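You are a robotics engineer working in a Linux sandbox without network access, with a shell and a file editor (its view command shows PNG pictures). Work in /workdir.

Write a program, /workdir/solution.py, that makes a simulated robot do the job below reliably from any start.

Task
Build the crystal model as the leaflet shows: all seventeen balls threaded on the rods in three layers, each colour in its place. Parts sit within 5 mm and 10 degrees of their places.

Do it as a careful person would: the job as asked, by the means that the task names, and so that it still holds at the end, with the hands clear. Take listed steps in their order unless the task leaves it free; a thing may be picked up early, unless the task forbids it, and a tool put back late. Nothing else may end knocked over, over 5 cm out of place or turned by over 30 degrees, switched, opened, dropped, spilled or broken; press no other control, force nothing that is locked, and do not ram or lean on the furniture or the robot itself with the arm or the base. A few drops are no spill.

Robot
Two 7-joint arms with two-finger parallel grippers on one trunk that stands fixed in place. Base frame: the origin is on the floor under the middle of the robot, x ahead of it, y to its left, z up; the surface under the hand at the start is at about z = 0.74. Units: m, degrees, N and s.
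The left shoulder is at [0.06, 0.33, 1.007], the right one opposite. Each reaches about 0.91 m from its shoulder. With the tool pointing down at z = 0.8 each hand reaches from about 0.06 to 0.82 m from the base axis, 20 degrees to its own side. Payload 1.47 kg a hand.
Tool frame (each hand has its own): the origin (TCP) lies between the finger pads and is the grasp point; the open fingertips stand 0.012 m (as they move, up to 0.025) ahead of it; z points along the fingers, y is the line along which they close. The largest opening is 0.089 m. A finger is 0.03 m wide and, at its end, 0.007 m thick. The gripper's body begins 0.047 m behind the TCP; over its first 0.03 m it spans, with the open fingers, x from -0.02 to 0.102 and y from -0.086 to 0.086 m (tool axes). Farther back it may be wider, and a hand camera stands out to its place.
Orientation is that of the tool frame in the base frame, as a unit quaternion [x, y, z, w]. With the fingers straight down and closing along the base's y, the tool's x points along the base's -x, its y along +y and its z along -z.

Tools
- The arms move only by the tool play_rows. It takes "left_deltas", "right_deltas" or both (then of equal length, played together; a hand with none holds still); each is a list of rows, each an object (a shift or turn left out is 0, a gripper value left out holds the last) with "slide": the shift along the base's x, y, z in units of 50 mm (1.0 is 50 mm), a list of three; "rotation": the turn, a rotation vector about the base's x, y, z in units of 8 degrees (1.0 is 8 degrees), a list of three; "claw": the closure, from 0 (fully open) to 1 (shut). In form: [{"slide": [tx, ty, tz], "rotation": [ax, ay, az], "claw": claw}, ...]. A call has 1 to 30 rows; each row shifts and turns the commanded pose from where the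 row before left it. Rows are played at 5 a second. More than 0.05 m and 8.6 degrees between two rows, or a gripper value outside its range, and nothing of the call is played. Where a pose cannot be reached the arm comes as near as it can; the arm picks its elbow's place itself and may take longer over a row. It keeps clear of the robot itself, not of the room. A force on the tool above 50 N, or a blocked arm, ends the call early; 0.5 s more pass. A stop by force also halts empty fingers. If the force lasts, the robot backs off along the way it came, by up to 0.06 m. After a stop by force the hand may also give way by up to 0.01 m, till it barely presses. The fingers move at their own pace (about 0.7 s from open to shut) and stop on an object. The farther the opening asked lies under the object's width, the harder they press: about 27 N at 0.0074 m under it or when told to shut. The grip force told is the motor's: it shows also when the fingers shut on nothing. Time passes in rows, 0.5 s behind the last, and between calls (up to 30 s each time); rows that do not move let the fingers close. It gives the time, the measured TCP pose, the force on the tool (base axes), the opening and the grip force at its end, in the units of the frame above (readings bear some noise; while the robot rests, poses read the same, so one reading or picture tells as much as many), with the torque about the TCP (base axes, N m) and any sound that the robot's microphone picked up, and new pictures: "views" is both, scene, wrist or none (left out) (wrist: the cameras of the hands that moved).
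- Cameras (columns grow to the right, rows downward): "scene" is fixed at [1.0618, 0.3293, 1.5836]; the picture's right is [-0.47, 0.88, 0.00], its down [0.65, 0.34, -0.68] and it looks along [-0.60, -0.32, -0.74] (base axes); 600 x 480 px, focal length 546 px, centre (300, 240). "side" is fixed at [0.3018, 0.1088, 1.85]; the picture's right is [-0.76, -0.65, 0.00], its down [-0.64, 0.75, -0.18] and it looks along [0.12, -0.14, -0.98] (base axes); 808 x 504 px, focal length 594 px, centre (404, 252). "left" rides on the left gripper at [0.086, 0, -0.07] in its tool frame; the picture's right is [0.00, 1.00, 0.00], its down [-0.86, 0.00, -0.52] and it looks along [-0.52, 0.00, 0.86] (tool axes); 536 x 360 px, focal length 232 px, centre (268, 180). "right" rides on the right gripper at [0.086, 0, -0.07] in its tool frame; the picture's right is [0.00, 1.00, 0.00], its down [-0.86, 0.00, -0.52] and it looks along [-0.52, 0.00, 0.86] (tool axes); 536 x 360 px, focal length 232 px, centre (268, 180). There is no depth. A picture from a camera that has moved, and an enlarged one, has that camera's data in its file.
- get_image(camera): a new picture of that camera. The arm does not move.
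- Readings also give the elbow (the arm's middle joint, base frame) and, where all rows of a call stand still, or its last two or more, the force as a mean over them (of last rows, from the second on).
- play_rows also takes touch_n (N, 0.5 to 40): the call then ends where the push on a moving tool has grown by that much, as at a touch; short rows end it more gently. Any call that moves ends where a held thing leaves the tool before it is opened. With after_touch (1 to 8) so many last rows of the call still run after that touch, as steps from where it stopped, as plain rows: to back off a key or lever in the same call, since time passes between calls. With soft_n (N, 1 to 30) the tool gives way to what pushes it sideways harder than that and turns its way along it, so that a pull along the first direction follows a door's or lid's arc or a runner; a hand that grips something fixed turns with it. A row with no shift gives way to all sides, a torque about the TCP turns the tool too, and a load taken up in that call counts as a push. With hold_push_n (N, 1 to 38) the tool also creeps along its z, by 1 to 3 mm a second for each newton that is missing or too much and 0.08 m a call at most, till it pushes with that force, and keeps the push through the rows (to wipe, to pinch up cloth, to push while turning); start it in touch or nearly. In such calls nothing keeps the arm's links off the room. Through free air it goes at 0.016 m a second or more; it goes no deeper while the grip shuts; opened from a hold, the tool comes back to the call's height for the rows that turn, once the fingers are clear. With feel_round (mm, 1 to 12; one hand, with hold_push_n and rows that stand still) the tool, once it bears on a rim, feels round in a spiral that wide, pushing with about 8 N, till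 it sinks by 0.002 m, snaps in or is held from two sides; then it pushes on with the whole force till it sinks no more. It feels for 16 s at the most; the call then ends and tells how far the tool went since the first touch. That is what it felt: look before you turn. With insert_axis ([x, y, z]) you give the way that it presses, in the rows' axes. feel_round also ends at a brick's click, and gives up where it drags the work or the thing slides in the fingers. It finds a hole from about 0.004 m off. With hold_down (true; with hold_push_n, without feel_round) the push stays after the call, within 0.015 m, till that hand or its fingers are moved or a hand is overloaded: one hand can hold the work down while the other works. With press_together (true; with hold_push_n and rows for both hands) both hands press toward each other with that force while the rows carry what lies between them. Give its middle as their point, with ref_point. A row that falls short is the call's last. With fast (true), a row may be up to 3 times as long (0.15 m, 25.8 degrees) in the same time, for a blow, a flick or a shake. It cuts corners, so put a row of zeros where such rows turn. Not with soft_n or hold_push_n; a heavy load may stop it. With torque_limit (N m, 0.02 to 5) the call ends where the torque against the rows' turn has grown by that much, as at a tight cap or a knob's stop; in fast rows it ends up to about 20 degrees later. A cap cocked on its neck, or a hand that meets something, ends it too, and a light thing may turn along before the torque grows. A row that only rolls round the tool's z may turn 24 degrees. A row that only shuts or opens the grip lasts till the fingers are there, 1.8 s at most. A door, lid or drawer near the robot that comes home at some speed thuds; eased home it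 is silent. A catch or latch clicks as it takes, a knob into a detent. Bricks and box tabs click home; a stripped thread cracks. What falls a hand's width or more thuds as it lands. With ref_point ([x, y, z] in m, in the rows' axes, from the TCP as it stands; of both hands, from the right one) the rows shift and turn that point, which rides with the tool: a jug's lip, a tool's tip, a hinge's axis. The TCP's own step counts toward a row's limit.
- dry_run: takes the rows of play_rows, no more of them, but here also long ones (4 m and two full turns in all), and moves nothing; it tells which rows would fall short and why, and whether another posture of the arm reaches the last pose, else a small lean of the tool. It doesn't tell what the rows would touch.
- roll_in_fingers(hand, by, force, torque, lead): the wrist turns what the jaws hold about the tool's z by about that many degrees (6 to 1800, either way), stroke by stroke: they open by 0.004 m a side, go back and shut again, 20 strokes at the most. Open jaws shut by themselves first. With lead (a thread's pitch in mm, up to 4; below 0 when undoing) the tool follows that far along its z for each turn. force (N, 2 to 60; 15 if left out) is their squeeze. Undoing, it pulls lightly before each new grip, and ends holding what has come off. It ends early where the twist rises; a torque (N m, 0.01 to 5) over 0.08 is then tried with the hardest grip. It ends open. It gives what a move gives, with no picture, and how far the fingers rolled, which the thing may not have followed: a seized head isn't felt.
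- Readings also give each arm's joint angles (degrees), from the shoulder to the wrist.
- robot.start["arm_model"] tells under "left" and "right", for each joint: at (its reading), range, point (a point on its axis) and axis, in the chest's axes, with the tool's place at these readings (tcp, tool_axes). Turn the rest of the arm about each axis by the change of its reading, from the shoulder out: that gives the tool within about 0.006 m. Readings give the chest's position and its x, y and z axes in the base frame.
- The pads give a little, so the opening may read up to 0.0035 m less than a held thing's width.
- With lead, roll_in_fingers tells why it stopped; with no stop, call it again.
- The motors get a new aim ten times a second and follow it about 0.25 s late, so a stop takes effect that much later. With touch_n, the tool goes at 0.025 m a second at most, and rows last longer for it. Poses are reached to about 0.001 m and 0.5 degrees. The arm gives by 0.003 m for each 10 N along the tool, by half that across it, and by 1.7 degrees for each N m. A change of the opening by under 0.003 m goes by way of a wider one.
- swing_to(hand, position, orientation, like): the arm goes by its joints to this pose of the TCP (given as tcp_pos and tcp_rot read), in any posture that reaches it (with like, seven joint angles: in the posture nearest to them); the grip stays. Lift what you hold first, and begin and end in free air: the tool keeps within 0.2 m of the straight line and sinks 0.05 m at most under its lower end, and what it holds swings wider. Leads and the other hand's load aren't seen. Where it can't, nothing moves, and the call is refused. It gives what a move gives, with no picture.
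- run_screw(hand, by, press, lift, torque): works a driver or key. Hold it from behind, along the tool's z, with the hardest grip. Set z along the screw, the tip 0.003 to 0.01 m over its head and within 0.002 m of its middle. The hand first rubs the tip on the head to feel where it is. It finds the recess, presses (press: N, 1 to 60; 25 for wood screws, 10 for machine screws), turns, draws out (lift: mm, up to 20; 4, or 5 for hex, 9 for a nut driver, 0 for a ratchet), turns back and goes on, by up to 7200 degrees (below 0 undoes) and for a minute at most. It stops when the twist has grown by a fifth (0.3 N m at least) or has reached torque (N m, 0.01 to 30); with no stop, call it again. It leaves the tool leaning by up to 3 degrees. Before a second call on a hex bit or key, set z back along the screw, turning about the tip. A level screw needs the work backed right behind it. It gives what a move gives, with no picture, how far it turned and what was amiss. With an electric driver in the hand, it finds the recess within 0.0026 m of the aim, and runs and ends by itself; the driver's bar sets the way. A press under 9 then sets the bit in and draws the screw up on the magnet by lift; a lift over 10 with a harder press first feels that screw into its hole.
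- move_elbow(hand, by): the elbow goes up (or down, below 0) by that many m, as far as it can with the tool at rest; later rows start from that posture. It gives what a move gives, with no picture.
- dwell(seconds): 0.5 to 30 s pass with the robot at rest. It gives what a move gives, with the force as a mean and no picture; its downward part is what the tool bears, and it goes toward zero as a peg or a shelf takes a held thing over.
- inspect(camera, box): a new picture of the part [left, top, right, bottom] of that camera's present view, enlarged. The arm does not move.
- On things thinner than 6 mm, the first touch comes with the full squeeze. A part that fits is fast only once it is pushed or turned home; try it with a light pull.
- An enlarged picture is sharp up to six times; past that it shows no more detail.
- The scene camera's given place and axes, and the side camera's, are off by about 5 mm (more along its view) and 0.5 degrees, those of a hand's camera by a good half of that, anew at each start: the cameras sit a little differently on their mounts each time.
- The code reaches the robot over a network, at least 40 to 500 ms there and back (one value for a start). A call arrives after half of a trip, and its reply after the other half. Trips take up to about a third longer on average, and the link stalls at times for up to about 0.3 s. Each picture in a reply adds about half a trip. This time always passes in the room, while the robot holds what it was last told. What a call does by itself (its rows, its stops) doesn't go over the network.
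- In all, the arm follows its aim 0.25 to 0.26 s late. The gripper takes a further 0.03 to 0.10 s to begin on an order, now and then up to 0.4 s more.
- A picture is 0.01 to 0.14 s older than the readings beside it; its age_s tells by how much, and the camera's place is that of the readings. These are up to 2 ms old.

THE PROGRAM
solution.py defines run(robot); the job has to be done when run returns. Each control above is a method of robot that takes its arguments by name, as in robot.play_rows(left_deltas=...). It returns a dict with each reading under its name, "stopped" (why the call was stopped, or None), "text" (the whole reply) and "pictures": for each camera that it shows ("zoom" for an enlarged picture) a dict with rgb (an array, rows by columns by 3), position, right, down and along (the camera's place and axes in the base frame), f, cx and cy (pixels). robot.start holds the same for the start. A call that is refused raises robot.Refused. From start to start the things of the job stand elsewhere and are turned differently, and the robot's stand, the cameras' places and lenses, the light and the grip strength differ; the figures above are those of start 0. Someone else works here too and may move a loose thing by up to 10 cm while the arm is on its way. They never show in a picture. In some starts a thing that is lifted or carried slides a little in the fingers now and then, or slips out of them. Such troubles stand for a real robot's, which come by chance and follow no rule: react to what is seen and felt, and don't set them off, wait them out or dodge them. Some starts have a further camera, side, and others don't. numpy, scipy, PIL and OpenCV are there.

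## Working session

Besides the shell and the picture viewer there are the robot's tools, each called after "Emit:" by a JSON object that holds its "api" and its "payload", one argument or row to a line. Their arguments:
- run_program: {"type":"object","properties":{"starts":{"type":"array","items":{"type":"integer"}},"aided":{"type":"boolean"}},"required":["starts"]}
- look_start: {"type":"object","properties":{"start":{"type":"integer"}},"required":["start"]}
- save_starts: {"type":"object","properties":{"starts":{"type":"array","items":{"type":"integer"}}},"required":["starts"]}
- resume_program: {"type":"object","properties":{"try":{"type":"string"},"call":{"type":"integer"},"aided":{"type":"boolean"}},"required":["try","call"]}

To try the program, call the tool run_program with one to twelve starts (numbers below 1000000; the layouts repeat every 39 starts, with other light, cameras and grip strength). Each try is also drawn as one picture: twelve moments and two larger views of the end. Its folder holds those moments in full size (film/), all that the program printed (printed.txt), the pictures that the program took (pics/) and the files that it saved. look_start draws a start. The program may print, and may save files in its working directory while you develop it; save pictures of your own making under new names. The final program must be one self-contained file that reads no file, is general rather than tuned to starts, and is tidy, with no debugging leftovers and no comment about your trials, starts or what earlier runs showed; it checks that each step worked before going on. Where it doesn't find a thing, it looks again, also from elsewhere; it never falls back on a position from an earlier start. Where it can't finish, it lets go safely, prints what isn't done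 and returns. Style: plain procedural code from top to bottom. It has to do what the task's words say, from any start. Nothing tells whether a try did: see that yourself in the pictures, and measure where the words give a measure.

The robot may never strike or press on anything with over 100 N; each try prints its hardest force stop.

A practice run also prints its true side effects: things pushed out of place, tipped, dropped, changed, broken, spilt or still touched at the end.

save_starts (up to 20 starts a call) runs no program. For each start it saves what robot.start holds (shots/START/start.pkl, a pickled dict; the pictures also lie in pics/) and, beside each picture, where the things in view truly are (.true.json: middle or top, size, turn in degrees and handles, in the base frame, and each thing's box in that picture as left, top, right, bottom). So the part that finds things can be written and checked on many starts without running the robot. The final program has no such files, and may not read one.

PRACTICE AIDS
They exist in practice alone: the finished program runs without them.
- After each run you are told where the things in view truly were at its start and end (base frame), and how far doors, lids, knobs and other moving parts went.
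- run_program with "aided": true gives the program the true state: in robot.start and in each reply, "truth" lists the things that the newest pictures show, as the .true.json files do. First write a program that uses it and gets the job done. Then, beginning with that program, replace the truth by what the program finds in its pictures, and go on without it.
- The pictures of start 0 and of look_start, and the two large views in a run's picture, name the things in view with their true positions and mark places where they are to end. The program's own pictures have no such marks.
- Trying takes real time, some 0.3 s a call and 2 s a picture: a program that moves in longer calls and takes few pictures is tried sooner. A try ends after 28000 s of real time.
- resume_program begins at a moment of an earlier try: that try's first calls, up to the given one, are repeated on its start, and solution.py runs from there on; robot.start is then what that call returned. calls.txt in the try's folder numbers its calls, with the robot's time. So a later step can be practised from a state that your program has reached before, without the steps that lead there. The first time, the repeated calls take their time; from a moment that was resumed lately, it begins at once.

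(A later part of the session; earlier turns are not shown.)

```bash
cd /workdir; cat dev/p0*.py dev/p1*.py
```

```text
"""Builds the crystal model: threads seventeen balls on the ten rods, layer by layer, as the leaflet shows.

Lengths are in m and angles in radians. A hand's pose is six numbers: the place of its TCP, how far it leans
about the base's x and y, and its yaw, which is not wrapped, so that the wrist never turns through its stop.
"""
from dataclasses import dataclass
from types import SimpleNamespace

import cv2
import numpy as np
from scipy.ndimage import median_filter
from scipy.optimize import least_squares
from scipy.spatial.transform import Rotation

HANDS = {"left": 1, "right": -1}
UP = np.array([0.0, 0.0, 1.0])
DOWN = Rotation.from_quat([0, 1, 0, 0])

# A ball: its radius, half its length along the bore, and the rims of the bore's mouth (radius, level, contrast).
RADIUS = 0.02
HALF_BORE = 0.0195
BORE_EDGES = ((0.0046, 0.01946, 0.12), (0.003, 0.0179, 0.2))

# The kit, measured from the foot of its middle rod; x points away from the label.
PITCH = 0.041
BLUE_RODS = [(0.0, 0.0, 0.0)] + [(PITCH * np.cos(a), PITCH * np.sin(a), 0.0) for a in np.radians([30, -30, 90, -90, 150, -150])]
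ORANGE_RODS = [(PITCH * np.cos(a) / 3 ** 0.5, PITCH * np.sin(a) / 3 ** 0.5, 0.0) for a in np.radians([60, -60, 180])]
ROD_LENGTH = 0.1083
ROD_RADIUS = 0.0025
DOT_RADIUS = 0.007
LABEL = [(-0.075, y, 0.0) for y in (-0.04, -0.02, 0.0, 0.02, 0.04)]
PEGS = [(x, side * y, -0.004) for x in (-0.075, 0.0, 0.075) for y in (0.136, 0.205, 0.2745) for side in (1, -1)]
TABLE_LEVEL, TRAY_LEVEL = -0.0234, -0.0154
TRAY_HALF = np.array([0.119, 0.329])
BASE_HALF = np.array([0.086, 0.08])
BENCH_SIDE = 0.59
BENCH = ((-0.46, 0.35), (-BENCH_SIDE, BENCH_SIDE))
# Its blocks: x and y of the middle, half length, half width, level of the top.
BLOCKS = np.array([[0, 0, *TRAY_HALF, TRAY_LEVEL], [0, 0, *BASE_HALF, 0],
                   [0, 0.325, 0.051, 0.007, 0.001], [0, -0.325, 0.051, 0.007, 0.001]])

# The leaflet's steps: the rod, the colour, and how high the ball's middle comes to rest.
STEPS = ([(rod, "blue", 0.0195) for rod in BLUE_RODS] + [(rod, "orange", 0.0517) for rod in ORANGE_RODS]
         + [(rod, "blue", 0.084) for rod in BLUE_RODS[:-1]] + [(BLUE_RODS[-1], "white", 0.084)])
# The leaflet itself: how far it leans back, its size, and its blue patches (along its foot, up the sheet, radius).
LEAFLET_LEAN = np.radians(28)
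LEAFLET_SIZE = (0.425, 0.31)
LEAFLET_PATCHES = np.array([(-0.137, 0.072, 0.036), (-0.001, 0.09, 0.038), (-0.001, 0.219, 0.017),
                            (0.13, 0.089, 0.013), (0.08, 0.125, 0.012), (-0.052, 0.263, 0.012)])

TABLE_HEIGHT = 0.74

# The hand: its openings, where its fingertips end, and how far past a ball's middle they may reach.
WIDE, AROUND_BALL, LET_GO, HOLDING, SQUEEZE = 0.0887, 0.054, 0.05, 0.035, 0.028
FINGERTIP = 0.0235
GRIP_DEPTHS = (0.014, 0.011, 0.008)
GRIP_PITCHES = np.radians([-36, -24, -12, 0, 12, 24, 33, 45])

# The arm: its links, and the room that its elbow needs.
UPPER_ARM, FOREARM, FOREARM_KINK = 0.298, 0.351, np.radians(12.7)
WRIST_BEHIND, WRIST_ASIDE = 0.247, 0.076
ELBOW_ROOM = 0.14

HOVER = 0.05
OVER_ROD = 0.012
LEAST_INSERTION, FULL_INSERTION = 0.0055, 0.012
FREE_SPEED, CARRY_SPEED, TURN_SPEED = 0.22, 0.13, np.radians(38)
ROW_TIME = 0.2


@dataclass(eq=False)
class Ball:
    """A loose ball as far as it is known. Its bore is taken as upright till it has been looked at closely."""
    middle: np.ndarray
    colour: str
    doubt: float = np.inf
    sure: float = 0.0
    bore: tuple = (0, 0, 1)
    blind: tuple = ()
    tried_by: tuple = ()


class Stuck(Exception):
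    """The job can't be carried on; the message says why."""


# ---------------------------------------------------------------- pictures

def unit(v):
    v = np.asarray(v, float)
    return v / np.linalg.norm(v, axis=-1, keepdims=True)


def across(axis):
    """Two unit vectors square to each other and to the axis (or to each of many axes)."""
    first = unit(np.cross(axis, [0.61, 0.79, 0.02]))
    return first, np.cross(axis, first)


def circle(n):
    angle = np.arange(n) * 2 * np.pi / n
    return np.stack([np.cos(angle), np.sin(angle)], 1)


def camera(picture):
    """A picture, slightly smoothed, with its camera's data."""
    return {"rgb": cv2.GaussianBlur(picture["rgb"].astype(np.float32), (0, 0), 0.8), "eye": np.array(picture["position"]),
            "axes": np.stack([picture["right"], picture["down"], picture["along"]], 1),
            "f": picture["f"], "centre": np.array([picture["cx"], picture["cy"]]) - 0.5}


def remounted(cam, mount):
    """The camera, corrected by its mount's shift and turn (in its own axes)."""
    return {**cam, "eye": cam["eye"] + cam["axes"] @ mount[:3], "axes": cam["axes"] @ cv2.Rodrigues(mount[3:])[0]}


def project(cam, points):
    local = (points - cam["eye"]) @ cam["axes"]
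    return cam["centre"] + cam["f"] * local[..., :2] / np.maximum(local[..., 2:], 1e-3)


def in_picture(cam, points, border=0):
    pixel = project(cam, points)
    return ((pixel >= border) & (pixel < np.array(cam["rgb"].shape[1::-1]) - border)).all(-1)


def sample(image, pixels):
    """The image's values at a grid of pixels (rows by columns by 2)."""
    return cv2.remap(image, pixels.astype(np.float32), None, cv2.INTER_LINEAR, borderMode=cv2.BORDER_REPLICATE)


def tints(rgb):
    """How blue, how orange and how wood-brown each colour is, from 0 to 1."""
    red, green, blue = np.moveaxis(rgb + 4.0, -1, 0)
    warm = np.log(red / blue)
    redness = np.log(red / green)
    is_blue = np.clip((-warm - 0.25) / 0.3, 0, 1) * np.clip((np.log(blue / green) - 0.1) / 0.15, 0, 1)
    is_orange = np.clip((warm - 0.7) / 0.3, 0, 1) * np.clip((redness - 0.45) / 0.15, 0, 1)
    is_wood = np.clip((warm - 0.45) / 0.2, 0, 1) * (1 - is_orange)
    return {"blue": is_blue, "orange": is_orange, "wood": is_wood}


def fit_ring(edges, radii, slack, stretch):
    """Fits a circle to edge strengths given along spokes (spokes by radii; radius 1 is the expected one).

    Its middle may lie slack off, its radius stretch. Gives the shift, the radius and the share of spokes that agree.
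    """
    spokes = circle(len(edges))
    step = radii[1] - radii[0]
    strong = np.sqrt(np.maximum(edges, 0) / (np.percentile(edges.max(1), 60) + 1e-9)).clip(0, 1)
    shifts = np.arange(-slack, slack + 1e-9, 2 * step)
    trials = np.stack(np.meshgrid(shifts, shifts, 1 + np.arange(-stretch, stretch + 1e-9, step)), -1).reshape(-1, 3)

    def curve(ring):
        along = ring[..., :2] @ spokes.T
        aside = (ring[..., :2] ** 2).sum(-1, keepdims=True) - along ** 2
        return along + np.sqrt(np.maximum(ring[..., 2:] ** 2 - aside, 0))

    rows = np.arange(len(edges))
    index = np.rint((curve(trials) - radii[0]) / step).astype(int).clip(0, len(radii) - 1)
    ring = trials[np.argmax(strong[rows, index].sum(1))]
    design = np.column_stack([spokes, np.ones(len(edges))])
    for reach in (3.5, 2.5):
        near = np.abs(radii - curve(ring)[:, None]) < reach * step
        peak = np.where(near, edges, -np.inf).argmax(1).clip(1, len(radii) - 2)
        before, top, after = edges[rows, peak - 1], edges[rows, peak], edges[rows, peak + 1]
        good = (top > before) & (top >= after) & (strong[rows, peak] > 0.35)
        if good.mean() < 0.25:
            return ring[:2], ring[2], 0.0
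        found = radii[peak] + step * 0.5 * (after - before) / np.maximum(2 * top - before - after, 1e-9)
        for _ in range(4):
            miss = np.where(good, found - curve(ring), 0)
            weighted = design.T * good / (1 + (miss / (0.6 * step)) ** 2)
            ring = ring + np.linalg.solve(weighted @ design + 0.05 * np.eye(3), weighted @ miss)
    return ring[:2], ring[2], np.mean(good & (np.abs(curve(ring) - found) < 1.2 * step))


def fit_ball(cam, guess, slack=0.25, stretch=0.1):
    """The middle of the ball near the guess, from its outline, and the share of the outline that was seen."""
    middle = np.array(guess, float)
    for slack, stretch in ((slack, stretch), (0.04, 0.04)):
        distance = np.linalg.norm(middle - cam["eye"])
        ray = (middle - cam["eye"]) / distance
        spread = np.tan(np.arcsin(RADIUS / distance))
        sides = np.array(across(ray)) * spread
        step = np.clip(0.45 / (spread * cam["f"]), 0.008 if slack < 0.1 else 0.015, 0.04)
        radii = 1 + step * np.arange(-int((1.5 * slack + stretch) / step) - 5, int((1.5 * slack + stretch) / step) + 6)
        colours = sample(cam["rgb"], project(cam, cam["eye"] + ray + (circle(72) @ sides)[:, None] * radii[:, None]))
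        slopes = np.gradient(colours, axis=1)
        shading = median_filter(slopes, (1, 2 * round(6 / (step * spread * cam["f"])) + 1, 1), mode="nearest")
        edges = np.linalg.norm(slopes - shading, axis=2) / np.sqrt(colours.mean(2) + 20)
        shift, size, share = fit_ring(edges, radii, slack, stretch)
        middle = cam["eye"] + unit(ray + shift @ sides) * RADIUS / np.sin(np.arctan(spread * size))
    return middle, share


def ball_colour(cam, middle):
    """The colour of the ball at this place, or None if it has none of the three."""
    sides = np.array(across(unit(middle - cam["eye"]))) * RADIUS
    colours = sample(cam["rgb"], project(cam, middle + (circle(16) @ sides)[:, None] * np.array([[0.3], [0.55], [0.8]])))
    tint = {name: value.mean() for name, value in tints(colours).items()}
    for name in ("blue", "orange"):
        if tint[name] > 0.5:
            return name
    pale = sum(tint.values()) < 0.45 and np.percentile(colours.mean(2), 30) > 0.5 * np.median(cam["rgb"][::8, ::8])
    return "white" if pale else None


def find_bore(cam, middle, shaded=(0, 0, 0)):
    """The direction from the ball's middle to the mouth of its bore, and how plainly that mouth shows (up to 1).

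    The two sides of the ball that lie along the shaded direction are left out.
    """
    image = np.log(cam["rgb"].max(2) + 8)
    facing = unit(cam["eye"] - middle)
    horizon = RADIUS / np.linalg.norm(cam["eye"] - middle)
    best, plainness = facing, 0.0
    for reach, step, gap in ((1.3, 0.035, 0.0006), (0.08, 0.006, 0.0003)):
        offsets = np.arange(-reach, reach + 1e-9, step)
        grid = np.stack(np.meshgrid(offsets, offsets), -1).reshape(-1, 2)
        angle = np.linalg.norm(grid, axis=1, keepdims=True)
        axes = np.cos(angle) * best + np.sinc(angle / np.pi) * grid @ np.array(across(best))
        axes = axes[(axes @ facing > horizon + 0.2) & (np.abs(axes @ shaded) < 0.7)]
        spokes = circle(24) @ np.stack(across(axes), 1)
        score = 0
        for radius, level, full in BORE_EDGES:
            outer, inner = (sample(image, project(cam, middle + level * axes[:, None] + (radius + side) * spokes))
                            for side in (gap, -gap))
            score = score + np.clip((outer - inner) / full, -1, 1).mean(1) / len(BORE_EDGES)
        best, plainness = axes[np.argmax(score)], max(plainness, score.max())
    return best, plainness


def at_height(cam, point, height):
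    """Where the line of sight through a point reaches this height."""
    return cam["eye"] + (point - cam["eye"]) * (height - cam["eye"][2]) / (point - cam["eye"])[..., 2:]


def spot_balls(cam, places, allowed):
    """The round things of a ball's size and colour at the allowed ones of a grid of places: middle, colour, sureness."""
    shown = allowed & in_picture(cam, places, 6)
    if not shown.any():
        return []
    right, down = (cv2.Sobel(cam["rgb"], cv2.CV_32F, *order, scale=0.125) for order in ((1, 0), (0, 1)))
    energy = (right ** 2 + down ** 2).sum(2)
    # Edge directions as doubled angles, so that an edge counts whichever of its sides is the brighter.
    doubled = ((right + 1j * down) ** 2).sum(2) / (energy + 3 * np.median(energy) + 0.3)
    middles = places[shown]
    pixels, first, second = (
        (project(cam, middles + RADIUS * side) @ [1, 1j]).astype(np.complex64)
        for side in (0, *across(unit(middles - cam["eye"]))))
    first, second = first - pixels, second - pixels
    total = np.zeros(len(middles), np.float32)
    for cos, sin in circle(24).tolist():
        spot = pixels + cos * first + sin * second + (0.5 + 0.5j)
        tangent = (cos * second - sin * first) ** 2
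        edge = doubled[spot.imag.astype(int).clip(0, len(doubled) - 1), spot.real.astype(int).clip(0, doubled.shape[1] - 1)]
        total -= (edge * tangent.conj()).real / np.abs(tangent)
    roundness = np.zeros(shown.shape, np.float32)
    roundness[shown] = total / 24
    balls = []
    for row, column in np.argwhere((roundness > 0.35) & (roundness == cv2.dilate(roundness, np.ones((15, 15))))):
        colour = ball_colour(cam, places[row, column])
        if colour:
            middle, share = fit_ball(cam, places[row, column], 0.12, 0.05)
            balls.append((middle, colour, share * roundness[row, column]))
    return balls
```

```bash
cd /workdir; cat dev/p2*.py dev/p3*.py
```

```text
# ---------------------------------------------------------------- the kit and the leaflet

def grid(*ranges):
    """All combinations of the given values, one to a row."""
    return np.stack(np.meshgrid(*ranges, indexing="ij"), -1).reshape(-1, len(ranges))


def steps(reach, step):
    return np.arange(-reach, reach + 1e-9, step)


def from_frame(frame, points):
    """Points of an upright frame (x, y, z, yaw; or of many such frames) in the robot's base frame."""
    x, y, z = np.moveaxis(np.asarray(points, float), -1, 0)
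    x0, y0, z0, yaw = np.moveaxis(frame, -1, 0)[..., None] if frame.ndim > 1 else frame
    cos, sin = np.cos(yaw), np.sin(yaw)
    return np.stack([x0 + cos * x - sin * y, y0 + sin * x + cos * y, z0 + z], -1)


def to_frame(frame, points):
    cos, sin = np.cos(frame[3]), np.sin(frame[3])
    return (points - frame[:3]) @ np.array([[cos, -sin, 0], [sin, cos, 0], [0, 0, 1]])


def warmth(rgb):
    return np.log((rgb[..., 0] + 4) / (rgb[..., 2] + 4))


def best_frame(layers, frames, points, weights):
    """The frame in which weighted points best match the layers (a camera and an image each), and its score."""
    scores = []
    for some in np.array_split(frames, len(frames) // 4000 + 1):
        placed = from_frame(some, points).astype(np.float32)
        scores.append(sum((sample(image, project(cam, placed)) * in_picture(cam, placed)) @ weights for cam, image in layers))
    scores = np.concatenate(scores)
    return frames[np.argmax(scores)], scores.max()


def patch_pattern(patches, spokes):
    """Points inside and around round patches (x, y, radius), with weights for which a plain match scores 1."""
    rings = [(x + reach * cos, y + reach * sin, sign * radius ** 0.5) for x, y, radius in patches
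             for reach, sign in ((0.7 * radius, 1), (1.2 * radius + 0.003, -1)) for cos, sin in circle(spokes)]
    rings = np.array(rings)
    return rings[:, :2], 2 * rings[:, 2] / np.abs(rings[:, 2]).sum()


def spot_base(cams):
    """About where the wooden base stands: the square of its size that is most warmly coloured against its border."""
    rows, columns = np.arange(0.2, 1.05, 0.005), steps(0.65, 0.005)
    points = grid(rows, columns, [TABLE_HEIGHT - TABLE_LEVEL]).reshape(len(rows), len(columns), 3)
    total = 0
    for cam in cams:
        colours = sample(cam["rgb"], project(cam, points))
        warm = (warmth(colours) - np.median(warmth(cam["rgb"]))).clip(0, 0.4) * in_picture(cam, points)
        total = total + cv2.blur(warm, (31, 31)) - cv2.blur(warm, (45, 45))
    return points[np.unravel_index(np.argmax(total), total.shape)], total.max()


def match_base(cam, guess, reach, yaws):
    """The kit's frame near a guess, from its blue dots and black label, and how well it matches (up to about 1)."""
    dots, weights = patch_pattern([(x, y, DOT_RADIUS) for x, y, _ in BLUE_RODS], 4)
    dots = np.column_stack([dots, np.zeros(len(dots))])
    frame = np.array(guess)
    for shifts, turns in ((steps(reach, 0.003), steps(min(yaws, np.pi / 6), 0.07)), (steps(0.003, 0.001), steps(0.06, 0.02))):
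        frame, score = best_frame([(cam, -warmth(cam["rgb"]))], frame + grid(shifts, shifts, [0], turns), dots, weights)
    if yaws > np.pi / 6:
        frames = frame + grid([0], [0], [0], np.arange(-2, 4) * np.pi / 3)
        frame, _ = best_frame([(cam, -warmth(cam["rgb"]))], frames, LABEL, np.ones(len(LABEL)))
    return frame, score


def fit_dots(cam, frame):
    """For each blue dot whose outline shows plainly: the rod, and the pixel of its middle."""
    radii = 1 + steps(0.7, 0.03)
    found = []
    for rod in BLUE_RODS:
        middle = from_frame(frame, rod)
        spokes = np.column_stack([circle(48), np.zeros(48)]) * DOT_RADIUS
        warm = warmth(sample(cam["rgb"], project(cam, middle + spokes[:, None] * radii[:, None])))
        shift, _, share = fit_ring(np.gradient(warm, axis=1), radii, 0.3, 0.12)
        if share > 0.5:
            found.append((rod, project(cam, middle + DOT_RADIUS * np.append(shift, 0))))
    return found


def fit_mounts(sightings, frame):
    """The kit's frame and the error of each hand camera's mount that explain the sightings of the dots best.

    A sighting is a hand, its picture's uncorrected camera, and the dots found in it. Also gives the typical miss.
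    """
    def misses(values):
        mounts = dict(zip(HANDS, values[4:].reshape(2, 6)))
        found = []
        for hand, cam, dots in sightings:
            cam = remounted(cam, mounts[hand])
            rods, pixels = map(np.array, zip(*dots))
            found.append((project(cam, from_frame(values[:4], rods)) - pixels).ravel() / cam["f"] / 0.0006)
        priors = [[(values[2] + TABLE_LEVEL - TABLE_HEIGHT) / 0.01], values[4:] / np.tile([0.004] * 3 + [0.007] * 3, 2)]
        return np.concatenate(found + priors)

    fit = least_squares(misses, np.append(frame, np.zeros(12)), loss="soft_l1", x_scale=0.001)
    return fit.x[:4], dict(zip(HANDS, fit.x[4:].reshape(2, 6))), np.median(np.abs(fit.fun))


def match_leaflet(cams, kit):
    """The frame at the middle of the leaflet's foot, somewhere behind the kit, and how well its pictures match."""
    points, weights = patch_pattern(LEAFLET_PATCHES, 6)
    points = points[:, 1:] * [np.sin(LEAFLET_LEAN), 0, np.cos(LEAFLET_LEAN)] + points[:, :1] * [0, 1, 0]
    layers = [(cam, tints(cam["rgb"])["blue"]) for cam in cams]
    frame = np.append(from_frame(kit, [0.22, 0, TABLE_LEVEL]), kit[3])
    for along, aside, turn, step in ((0.1, 0.12, 0.12, 0.01), (0.012, 0.012, 0.06, 0.002)):
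        frames = frame + grid(steps(along, step), steps(aside, step), [0], steps(turn, 6 * step))
        frame, score = best_frame(layers, frames, points, weights)
    return frame, score


# ---------------------------------------------------------------- the arms and the room around them

def describe_arm(start, hand):
    """An arm's joints in the base frame, and its camera in the tool frame."""
    model, chest = start["arm_model"][hand], np.array(start["chest axes"])
    tool = Rotation.from_quat(start[hand + "_tcp_rot"]).as_matrix()
    cam = camera(start["pictures"][hand])
    return SimpleNamespace(
        side=HANDS[hand], at=np.radians(model["at"]), range=np.radians(model["range"]), axes=unit(model["axis"] @ chest),
        points=model["point"] @ chest + start["chest position"], tcp=model["tcp"] @ chest + start["chest position"],
        tool=(model["tool_axes"] @ chest).T, mount=np.zeros(6), parked=False,
        cam={**cam, "eye": (cam["eye"] - start[hand + "_tcp_pos"]) @ tool, "axes": tool.T @ cam["axes"]})


def rotation(poses):
    """The tool's orientation in a pose, or in each of many."""
    return Rotation.from_rotvec(poses[..., 3:] * [1, 1, 0]) * Rotation.from_rotvec(poses[..., 3:] * UP) * DOWN


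def shifted(poses, shift):
    return poses + np.append(shift, np.zeros(3))


def poses_holding(attitudes, offsets, place):
    """The poses with these leans and yaws (the last three columns) in which a point of the tool is at this place."""
    poses = np.column_stack([np.zeros((len(attitudes), 3)), attitudes[:, -3:]])
    poses[:, :3] = place - rotation(poses).apply(offsets)
    return poses


def easy_yaw(arm, place):
    """The yaw at which the last joint is in the middle of its range: the camera faces away from the shoulder."""
    x, y = place[:2] - arm.points[0, :2]
    return np.arctan2(y, x) + np.pi


def pitched(yaws, pitches):
    """The leans and yaws of a tool that is pitched about its closing line, its camera raised."""
    return np.column_stack([-pitches * np.sin(yaws), pitches * np.cos(yaws), yaws])


def yaws_at(arm, place):
    return easy_yaw(arm, place) + np.radians(steps(150, 10))


def joints_of(job, hand):
    return np.radians(job.reading[hand + "_joint angles"])


def pose_of(job, hand):
    arm, place = job.arms[hand], np.array(job.reading[hand + "_tcp_pos"])
    turn = Rotation.from_quat(job.reading[hand + "_tcp_rot"]) * DOWN.inv()
    yaw = 2 * np.arctan2(*turn.as_quat()[2:])
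    lean = (turn * Rotation.from_rotvec(-yaw * UP)).as_rotvec()
    near = easy_yaw(arm, place) - arm.axes[6] @ arm.tool[:, 2] * joints_of(job, hand)[6]
    return np.array([*place, *lean[:2], near + (yaw - near + np.pi) % (2 * np.pi) - np.pi])


def stretch_and_bend(arm, poses):
    """For each pose, with the elbow up: how far the wrist is from the shoulder, and the sine of its downward bend."""
    fingers = rotation(poses).apply(UP)
    offset = poses[:, :3] - WRIST_BEHIND * fingers - arm.points[0]
    wrist = offset - WRIST_ASIDE * unit(offset - (offset * fingers).sum(1, keepdims=True) * fingers)
    stretch = np.linalg.norm(wrist, axis=1)
    cosine = (stretch ** 2 + FOREARM ** 2 - UPPER_ARM ** 2) / (2 * FOREARM * stretch)
    slope = np.arcsin(wrist[:, 2] / stretch) - np.arccos(cosine.clip(-1, 1)) - FOREARM_KINK
    outward = (fingers[:, :2] * unit(wrist[:, :2])).sum(1)
    return stretch, outward * np.sin(slope) - fingers[:, 2] * np.cos(slope)


def links(arm, joints):
    """The places and axes of the joints at these angles, then the place and axes of the tool."""
    points, axes, turn, shift = [], [], np.eye(3), np.zeros(3)
    for point, axis, angle in zip(arm.points, arm.axes, joints - arm.at):
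        points.append(turn @ point + shift)
        axes.append(turn @ axis)
        step = cv2.Rodrigues(axis * angle)[0]
        shift, turn = shift + turn @ (point - step @ point), turn @ step
    return np.array(points), np.array(axes), turn @ arm.tcp + shift, turn @ arm.tool


def follow(arm, joints, poses):
    """Foresees an arm that takes the least joint motion: at each pose its angles, its joints' places and its miss."""
    for pose, turn in zip(poses, rotation(poses).as_matrix()):
        for _ in range(3):
            points, axes, tcp, tool = links(arm, joints)
            miss = np.append(pose[:3] - tcp, cv2.Rodrigues(turn @ tool.T)[0])
            if np.linalg.norm(miss) < 0.003:
                break
            jacobian = np.vstack([np.cross(axes, tcp - points).T, axes.T])
            joints = joints + jacobian.T @ np.linalg.solve(jacobian @ jacobian.T + 1e-5 * np.eye(6), miss)
        yield joints, points, np.linalg.norm(miss)


def slack(job, arm, joints, points):
    """How far a posture is from its bounds: the joints' stops, a straight arm or wrist, the bench's side, the trunk."""
    shoulder, elbow, wrist = points[[0, 3, 4]]
    edge = max(arm.side * job.kit[1] + BENCH_SIDE, abs(shoulder[1]) + ELBOW_ROOM + 0.005)
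    return np.concatenate([
        joints - arm.range[:, 0] - 0.07, arm.range[:, 1] - joints - 0.07,
        [20 * (0.643 - np.linalg.norm(wrist - shoulder)), joints[5] - 0.12],
        5 * np.array([edge - ELBOW_ROOM - arm.side * elbow[1], edge - 0.08 - arm.side * wrist[1],
                      arm.side * elbow[1] - 0.1, elbow[2] - shoulder[2] + 0.02])])


def end_posture(job, arm, joints, poses, bounds):
    """The angles with which an arm ends after following the poses; None if it can't do so smoothly and within bounds."""
    for posture, points, miss in follow(arm, joints, poses):
        if miss > 0.01 or np.abs(posture - joints).max() > 0.5 or (slack(job, arm, posture, points) < bounds).any():
            return None
        joints = posture
    return joints


def elbow_swing(job, hand, poses):
    """The postures by which the elbow should first swing so that the arm follows the poses and doesn't wind itself up.

    None if it can't follow them in any posture.
    """
    arm, joints = job.arms[hand], joints_of(job, hand)
    bounds = np.minimum(0, slack(job, arm, joints, links(arm, joints)[0]) - 0.02)
    swings = {way: [joints] for way in (-1, 0, 1)}
    best, least = None, np.inf
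    for way in (0, *(1, -1) * 7):
        swing = swings[way]
        if way:
            posture, points, _ = list(follow(arm, swing[-1] + 0.4 * way * np.eye(7)[2], poses[[0, 0]]))[-1]
            if (slack(job, arm, posture, points) < bounds).any():
                continue
            swing.append(posture)
        if 0.08 * len(swing) >= least:
            break
        end = end_posture(job, arm, swing[-1], poses, bounds)
        cost = np.inf if end is None else 0.08 * len(swing) + np.maximum(np.abs(end[[2, 4]]) - [1.1, 1.4], 0).sum()
        if cost < least:
            best, least = swing[1:], cost
    return best


def hand_spheres(*widths):
    """The hand at these openings, as spheres in the tool frame (x, y, z, radius)."""
    pad = [(x, 0.0035, FINGERTIP - 0.003, 0.0037) for x in steps(0.013, 0.0065)]
    pad += [(x, 0.0035, z, 0.0037) for x in (-0.0125, 0.0125) for z in (0.013, 0.005, -0.004, -0.012)]
    finger = pad + [(0, 0.007, z, 0.008) for z in (0.009, 0, -0.01)] + [(0, 0.012, -0.026, 0.017), (0, 0.033, -0.048, 0.02)]
    fingers = [(x, side * (width / 2 + y), z, r) for x, y, z, r in finger for side in (1, -1) for width in widths]
    body = [(0, 0.025, -0.075, 0.036), (0, -0.025, -0.075, 0.036), (0, 0, -0.12, 0.052), (0, 0, -0.18, 0.05),
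            (0, 0, -0.25, 0.07), (-0.04, 0, -0.1, 0.027), (0.091, 0, -0.082, 0.029), (0.06, 0, -0.108, 0.02)]
    return np.array(fingers + body)


def leaflet_gap(job, points):
    x, y, z = np.moveaxis(to_frame(job.leaflet, points), -1, 0)
    before = np.maximum(z * np.sin(LEAFLET_LEAN) - x * np.cos(LEAFLET_LEAN), z - LEAFLET_SIZE[1] * np.cos(LEAFLET_LEAN))
    return np.hypot(np.maximum(before, 0), np.maximum(np.abs(y) - LEAFLET_SIZE[0] / 2, 0))


def clearance(job, poses, spheres, balls):
    """How far the spheres stay from the bench, kit, leaflet, model and these balls, at each pose of the tool.

    Everything counts as reaching down to the floor, so the way straight up from a clear pose is clear too.
    """
    points = poses[:, None, :3] + spheres[:, :3] @ rotation(poses).as_matrix().transpose(0, 2, 1)
    x, y, z = np.ascontiguousarray(np.moveaxis(to_frame(job.kit, points), -1, 0), np.float32)
    gaps = np.minimum(np.minimum(z - TABLE_LEVEL, BENCH_SIDE + 0.02 - np.abs(y)), leaflet_gap(job, points)).astype(np.float32)
    solids = [(*block, 0) for block in BLOCKS.tolist()] + [(px, py, 0, 0, pz, ROD_RADIUS) for px, py, pz in PEGS]
    solids += [(px, py, 0, 0, ROD_LENGTH - 0.001, ROD_RADIUS) for px, py, _ in BLUE_RODS + ORANGE_RODS]
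    solids += [(px, py, 0, 0, level, RADIUS) for (px, py, _), _, level in job.built]
    solids += [(px, py, 0, 0, pz, RADIUS) for px, py, pz in (to_frame(job.kit, ball.middle).tolist() for ball in balls)]
    low, high = np.array([x.min(), y.min(), z.min()]) - 0.08, np.array([x.max(), y.max()]) + 0.08
    for px, py, length, width, top, radius in solids:
        if px + length > low[0] and py + width > low[1] and top > low[2] and px - length < high[0] and py - width < high[1]:
            squared = sum(np.maximum(d, 0) ** 2 for d in (np.abs(x - float(px)) - length, np.abs(y - float(py)) - width, z - top))
            gaps = np.minimum(gaps, np.sqrt(squared) - radius)
    return (gaps - spheres[:, 3]).min(1)


def parking_place(job, hand):
    arm = job.arms[hand]
    aside = max(abs(arm.points[0, 1]), arm.side * job.kit[1] + TRAY_HALF[1] + 0.05)
    return np.array([0.39, arm.side * aside, TABLE_HEIGHT + 0.2])


def strain(job, hand, poses):
    """What it costs the arm to get from where it is to each pose; endless if out of reach or near the other hand."""
    arm, now = job.arms[hand], pose_of(job, hand)
    other, = (name for name in HANDS if name != hand)
    stretch, bend = stretch_and_bend(arm, poses)
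    apart = np.linalg.norm(poses[:, :2] - parking_place(job, other)[:2], axis=1)
    cost = (10 * np.maximum(stretch - 0.6, 0) + 3 * np.maximum(0.4 - bend, 0) + 0.5 * arm.parked
            + 0.3 * np.linalg.norm(poses[:, :3] - now[:3], axis=1) + 0.1 * np.abs(poses[:, 5] - now[5])
            + 0.01 * (poses[:, 5] - easy_yaw(arm, poses[:, :3].mean(0))) ** 4)
    return np.where((stretch > 0.2) & (stretch < 0.638) & (bend > 0.17) & (apart > 0.28), cost, np.inf)


def paced(poses, speed):
    """Poses along a path, one to a row, so that the tool starts and stops softly and keeps to its speeds."""
    moves = np.diff(poses, axis=0)
    times = np.maximum(np.linalg.norm(moves[:, :3], axis=1) / speed, np.linalg.norm(moves[:, 3:], axis=1) / TURN_SPEED)
    times = np.append(0, np.cumsum(times + 1e-9))
    shares = np.ones(int(times[-1] / ROW_TIME) + 2)
    shares[[0, -1]] = 0.5
    moments = np.append(0, np.cumsum(shares)) / shares.sum() * times[-1]
    return np.column_stack([np.interp(moments, times, values) for values in poses.T])


def route(job, start, goal, spheres, righting):
    """A path between two poses in free air: straight as seen from above, and raised over what lies between.

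    With a righting above 1, the tool stands more upright on the way than at its ends.
    """
    count = int(max(np.linalg.norm(goal[:2] - start[:2]) / 0.015, righting * np.linalg.norm(goal[3:] - start[3:]) / 0.1)) + 2
    poses, share = np.linspace(start, goal, count), np.linspace(0, 1, count)[:, None]
    poses[:, 3:5] = (1 - share) ** righting * start[3:5] + share ** righting * goal[3:5]
    margin = np.minimum(0.022, clearance(job, poses[[0, -1]], spheres, job.balls).min() + 0.004 * (count - 2)) - 0.001
    for _ in range(14):
        lack = margin - clearance(job, poses, spheres, job.balls)
        if lack.max() <= 0:
            break
        poses[:, 2] += np.where(lack > 0, np.maximum(lack, 0.008), 0)
    index = np.arange(count)
    poses[:, 2] = (poses[:, 2] - 0.012 * np.maximum(np.abs(index[:, None] - index) - 1, 0)).max(1)
    return np.vstack([start, poses, goal])


# ---------------------------------------------------------------- moving

def opening(job, hand):
    return job.reading[hand + "_gripper_width"]


def play(job, hand, poses, width=None, rest=0, **options):
    """Leads the tool from the first pose through the others, then lets it rest some rows. False if it was stopped."""
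    turns = (rotation(poses[1:]) * rotation(poses[:-1]).inv()).as_rotvec(degrees=True)
    rows = [{"slide": (slide / 0.05).tolist(), "rotation": (turn / 8).tolist()}
            for slide, turn in zip(np.diff(poses[:, :3], axis=0), turns)] + [{}] * rest
    if width is not None:
        rows[0] = {**rows[0], "claw": 1 - width / WIDE}
    for first in range(0, len(rows), 30):
        job.reading = job.robot.play_rows(**{hand + "_deltas": rows[first:first + 30]}, **options)
        if job.reading["stopped"]:
            return False
    return True


def set_fingers(job, hand, width):
    job.reading = job.robot.play_rows(**{hand + "_deltas": [{"claw": 1 - width / WIDE}]})


def glide(job, hand, goal, speed=CARRY_SPEED, **options):
    return play(job, hand, paced(np.array([pose_of(job, hand), goal]), speed), **options)


def rise(job, hand, height, **options):
    return glide(job, hand, shifted(pose_of(job, hand), height * UP), **options)


def settle(job, hand, goal, tolerance):
    """Takes up the arm's play, till the TCP stands sideways within the tolerance of the goal."""
    for _ in range(4):
        now = pose_of(job, hand)
        if np.linalg.norm(goal[:2] - now[:2]) < tolerance:
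            break
        play(job, hand, np.array([now, goal]))


def plan_move(job, hand, poses, costs, width=None, load=None, then_down=0.0):
    """The move to the cheapest pose that the arm can get to, and sink from; None if there is none.

    The fingers take the width on the way; load is the middle of the ball that they hold, in the tool frame.
    """
    start = pose_of(job, hand)
    spheres = hand_spheres(opening(job, hand), width or opening(job, hand))
    if load is not None:
        spheres = np.vstack([spheres, [*load, RADIUS]])
    costs = np.array(costs)
    for _ in range(16):
        best = np.argmin(costs)
        if np.isinf(costs[best]):
            break
        for righting in (1, 4):
            path = paced(route(job, start, poses[best], spheres, righting), FREE_SPEED if load is None else CARRY_SPEED)
            swing = elbow_swing(job, hand, np.vstack([path, shifted(poses[best], -then_down * UP)]))
            if swing is not None:
                return SimpleNamespace(index=best, swing=swing, path=path, width=width)
        costs[np.linalg.norm((poses - poses[best]) * [5, 5, 5, 2, 2, 1], axis=1) < 0.3] = np.inf
    return None


def make_move(job, hand, move):
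    """Carries a planned move out. False if the hand didn't arrive."""
    job.arms[hand].parked = False
    for posture in move.swing:
        job.reading = job.robot.swing_to(hand=hand, position=move.path[0, :3].tolist(), like=np.degrees(posture).tolist(),
                                         orientation=rotation(move.path[0]).as_quat().tolist())
    path = np.vstack([pose_of(job, hand), move.path[1:]])
    return play(job, hand, path, move.width, rest=1) and np.linalg.norm(pose_of(job, hand)[:3] - path[-1, :3]) < 0.015


def go_to_best(job, hand, poses, costs, **options):
    """Takes the hand to the cheapest pose that it can get to, and gives that pose's index; None if it didn't arrive."""
    move = plan_move(job, hand, poses, costs, **options)
    return move.index if move and make_move(job, hand, move) else None


def park(job, hand):
    """Takes a hand back to its own side, out of the way. False if it doesn't get there."""
    arm, place = job.arms[hand], parking_place(job, hand)
    yaws = easy_yaw(arm, place) + np.radians(steps(120, 30))
    for shift in ((0, 0, 0), (0.03, 0, 0.06), (-0.04, 0, -0.04)):
        if not arm.parked:
            poses = poses_holding(pitched(yaws, 0 * yaws), np.zeros(3), place + shift)
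            arm.parked = go_to_best(job, hand, poses, strain(job, hand, poses)) is not None
    return arm.parked


def make_room_for(job, hand):
    if not all(park(job, other) for other in HANDS if other != hand):
        raise Stuck("one arm could not make room for the other")
```

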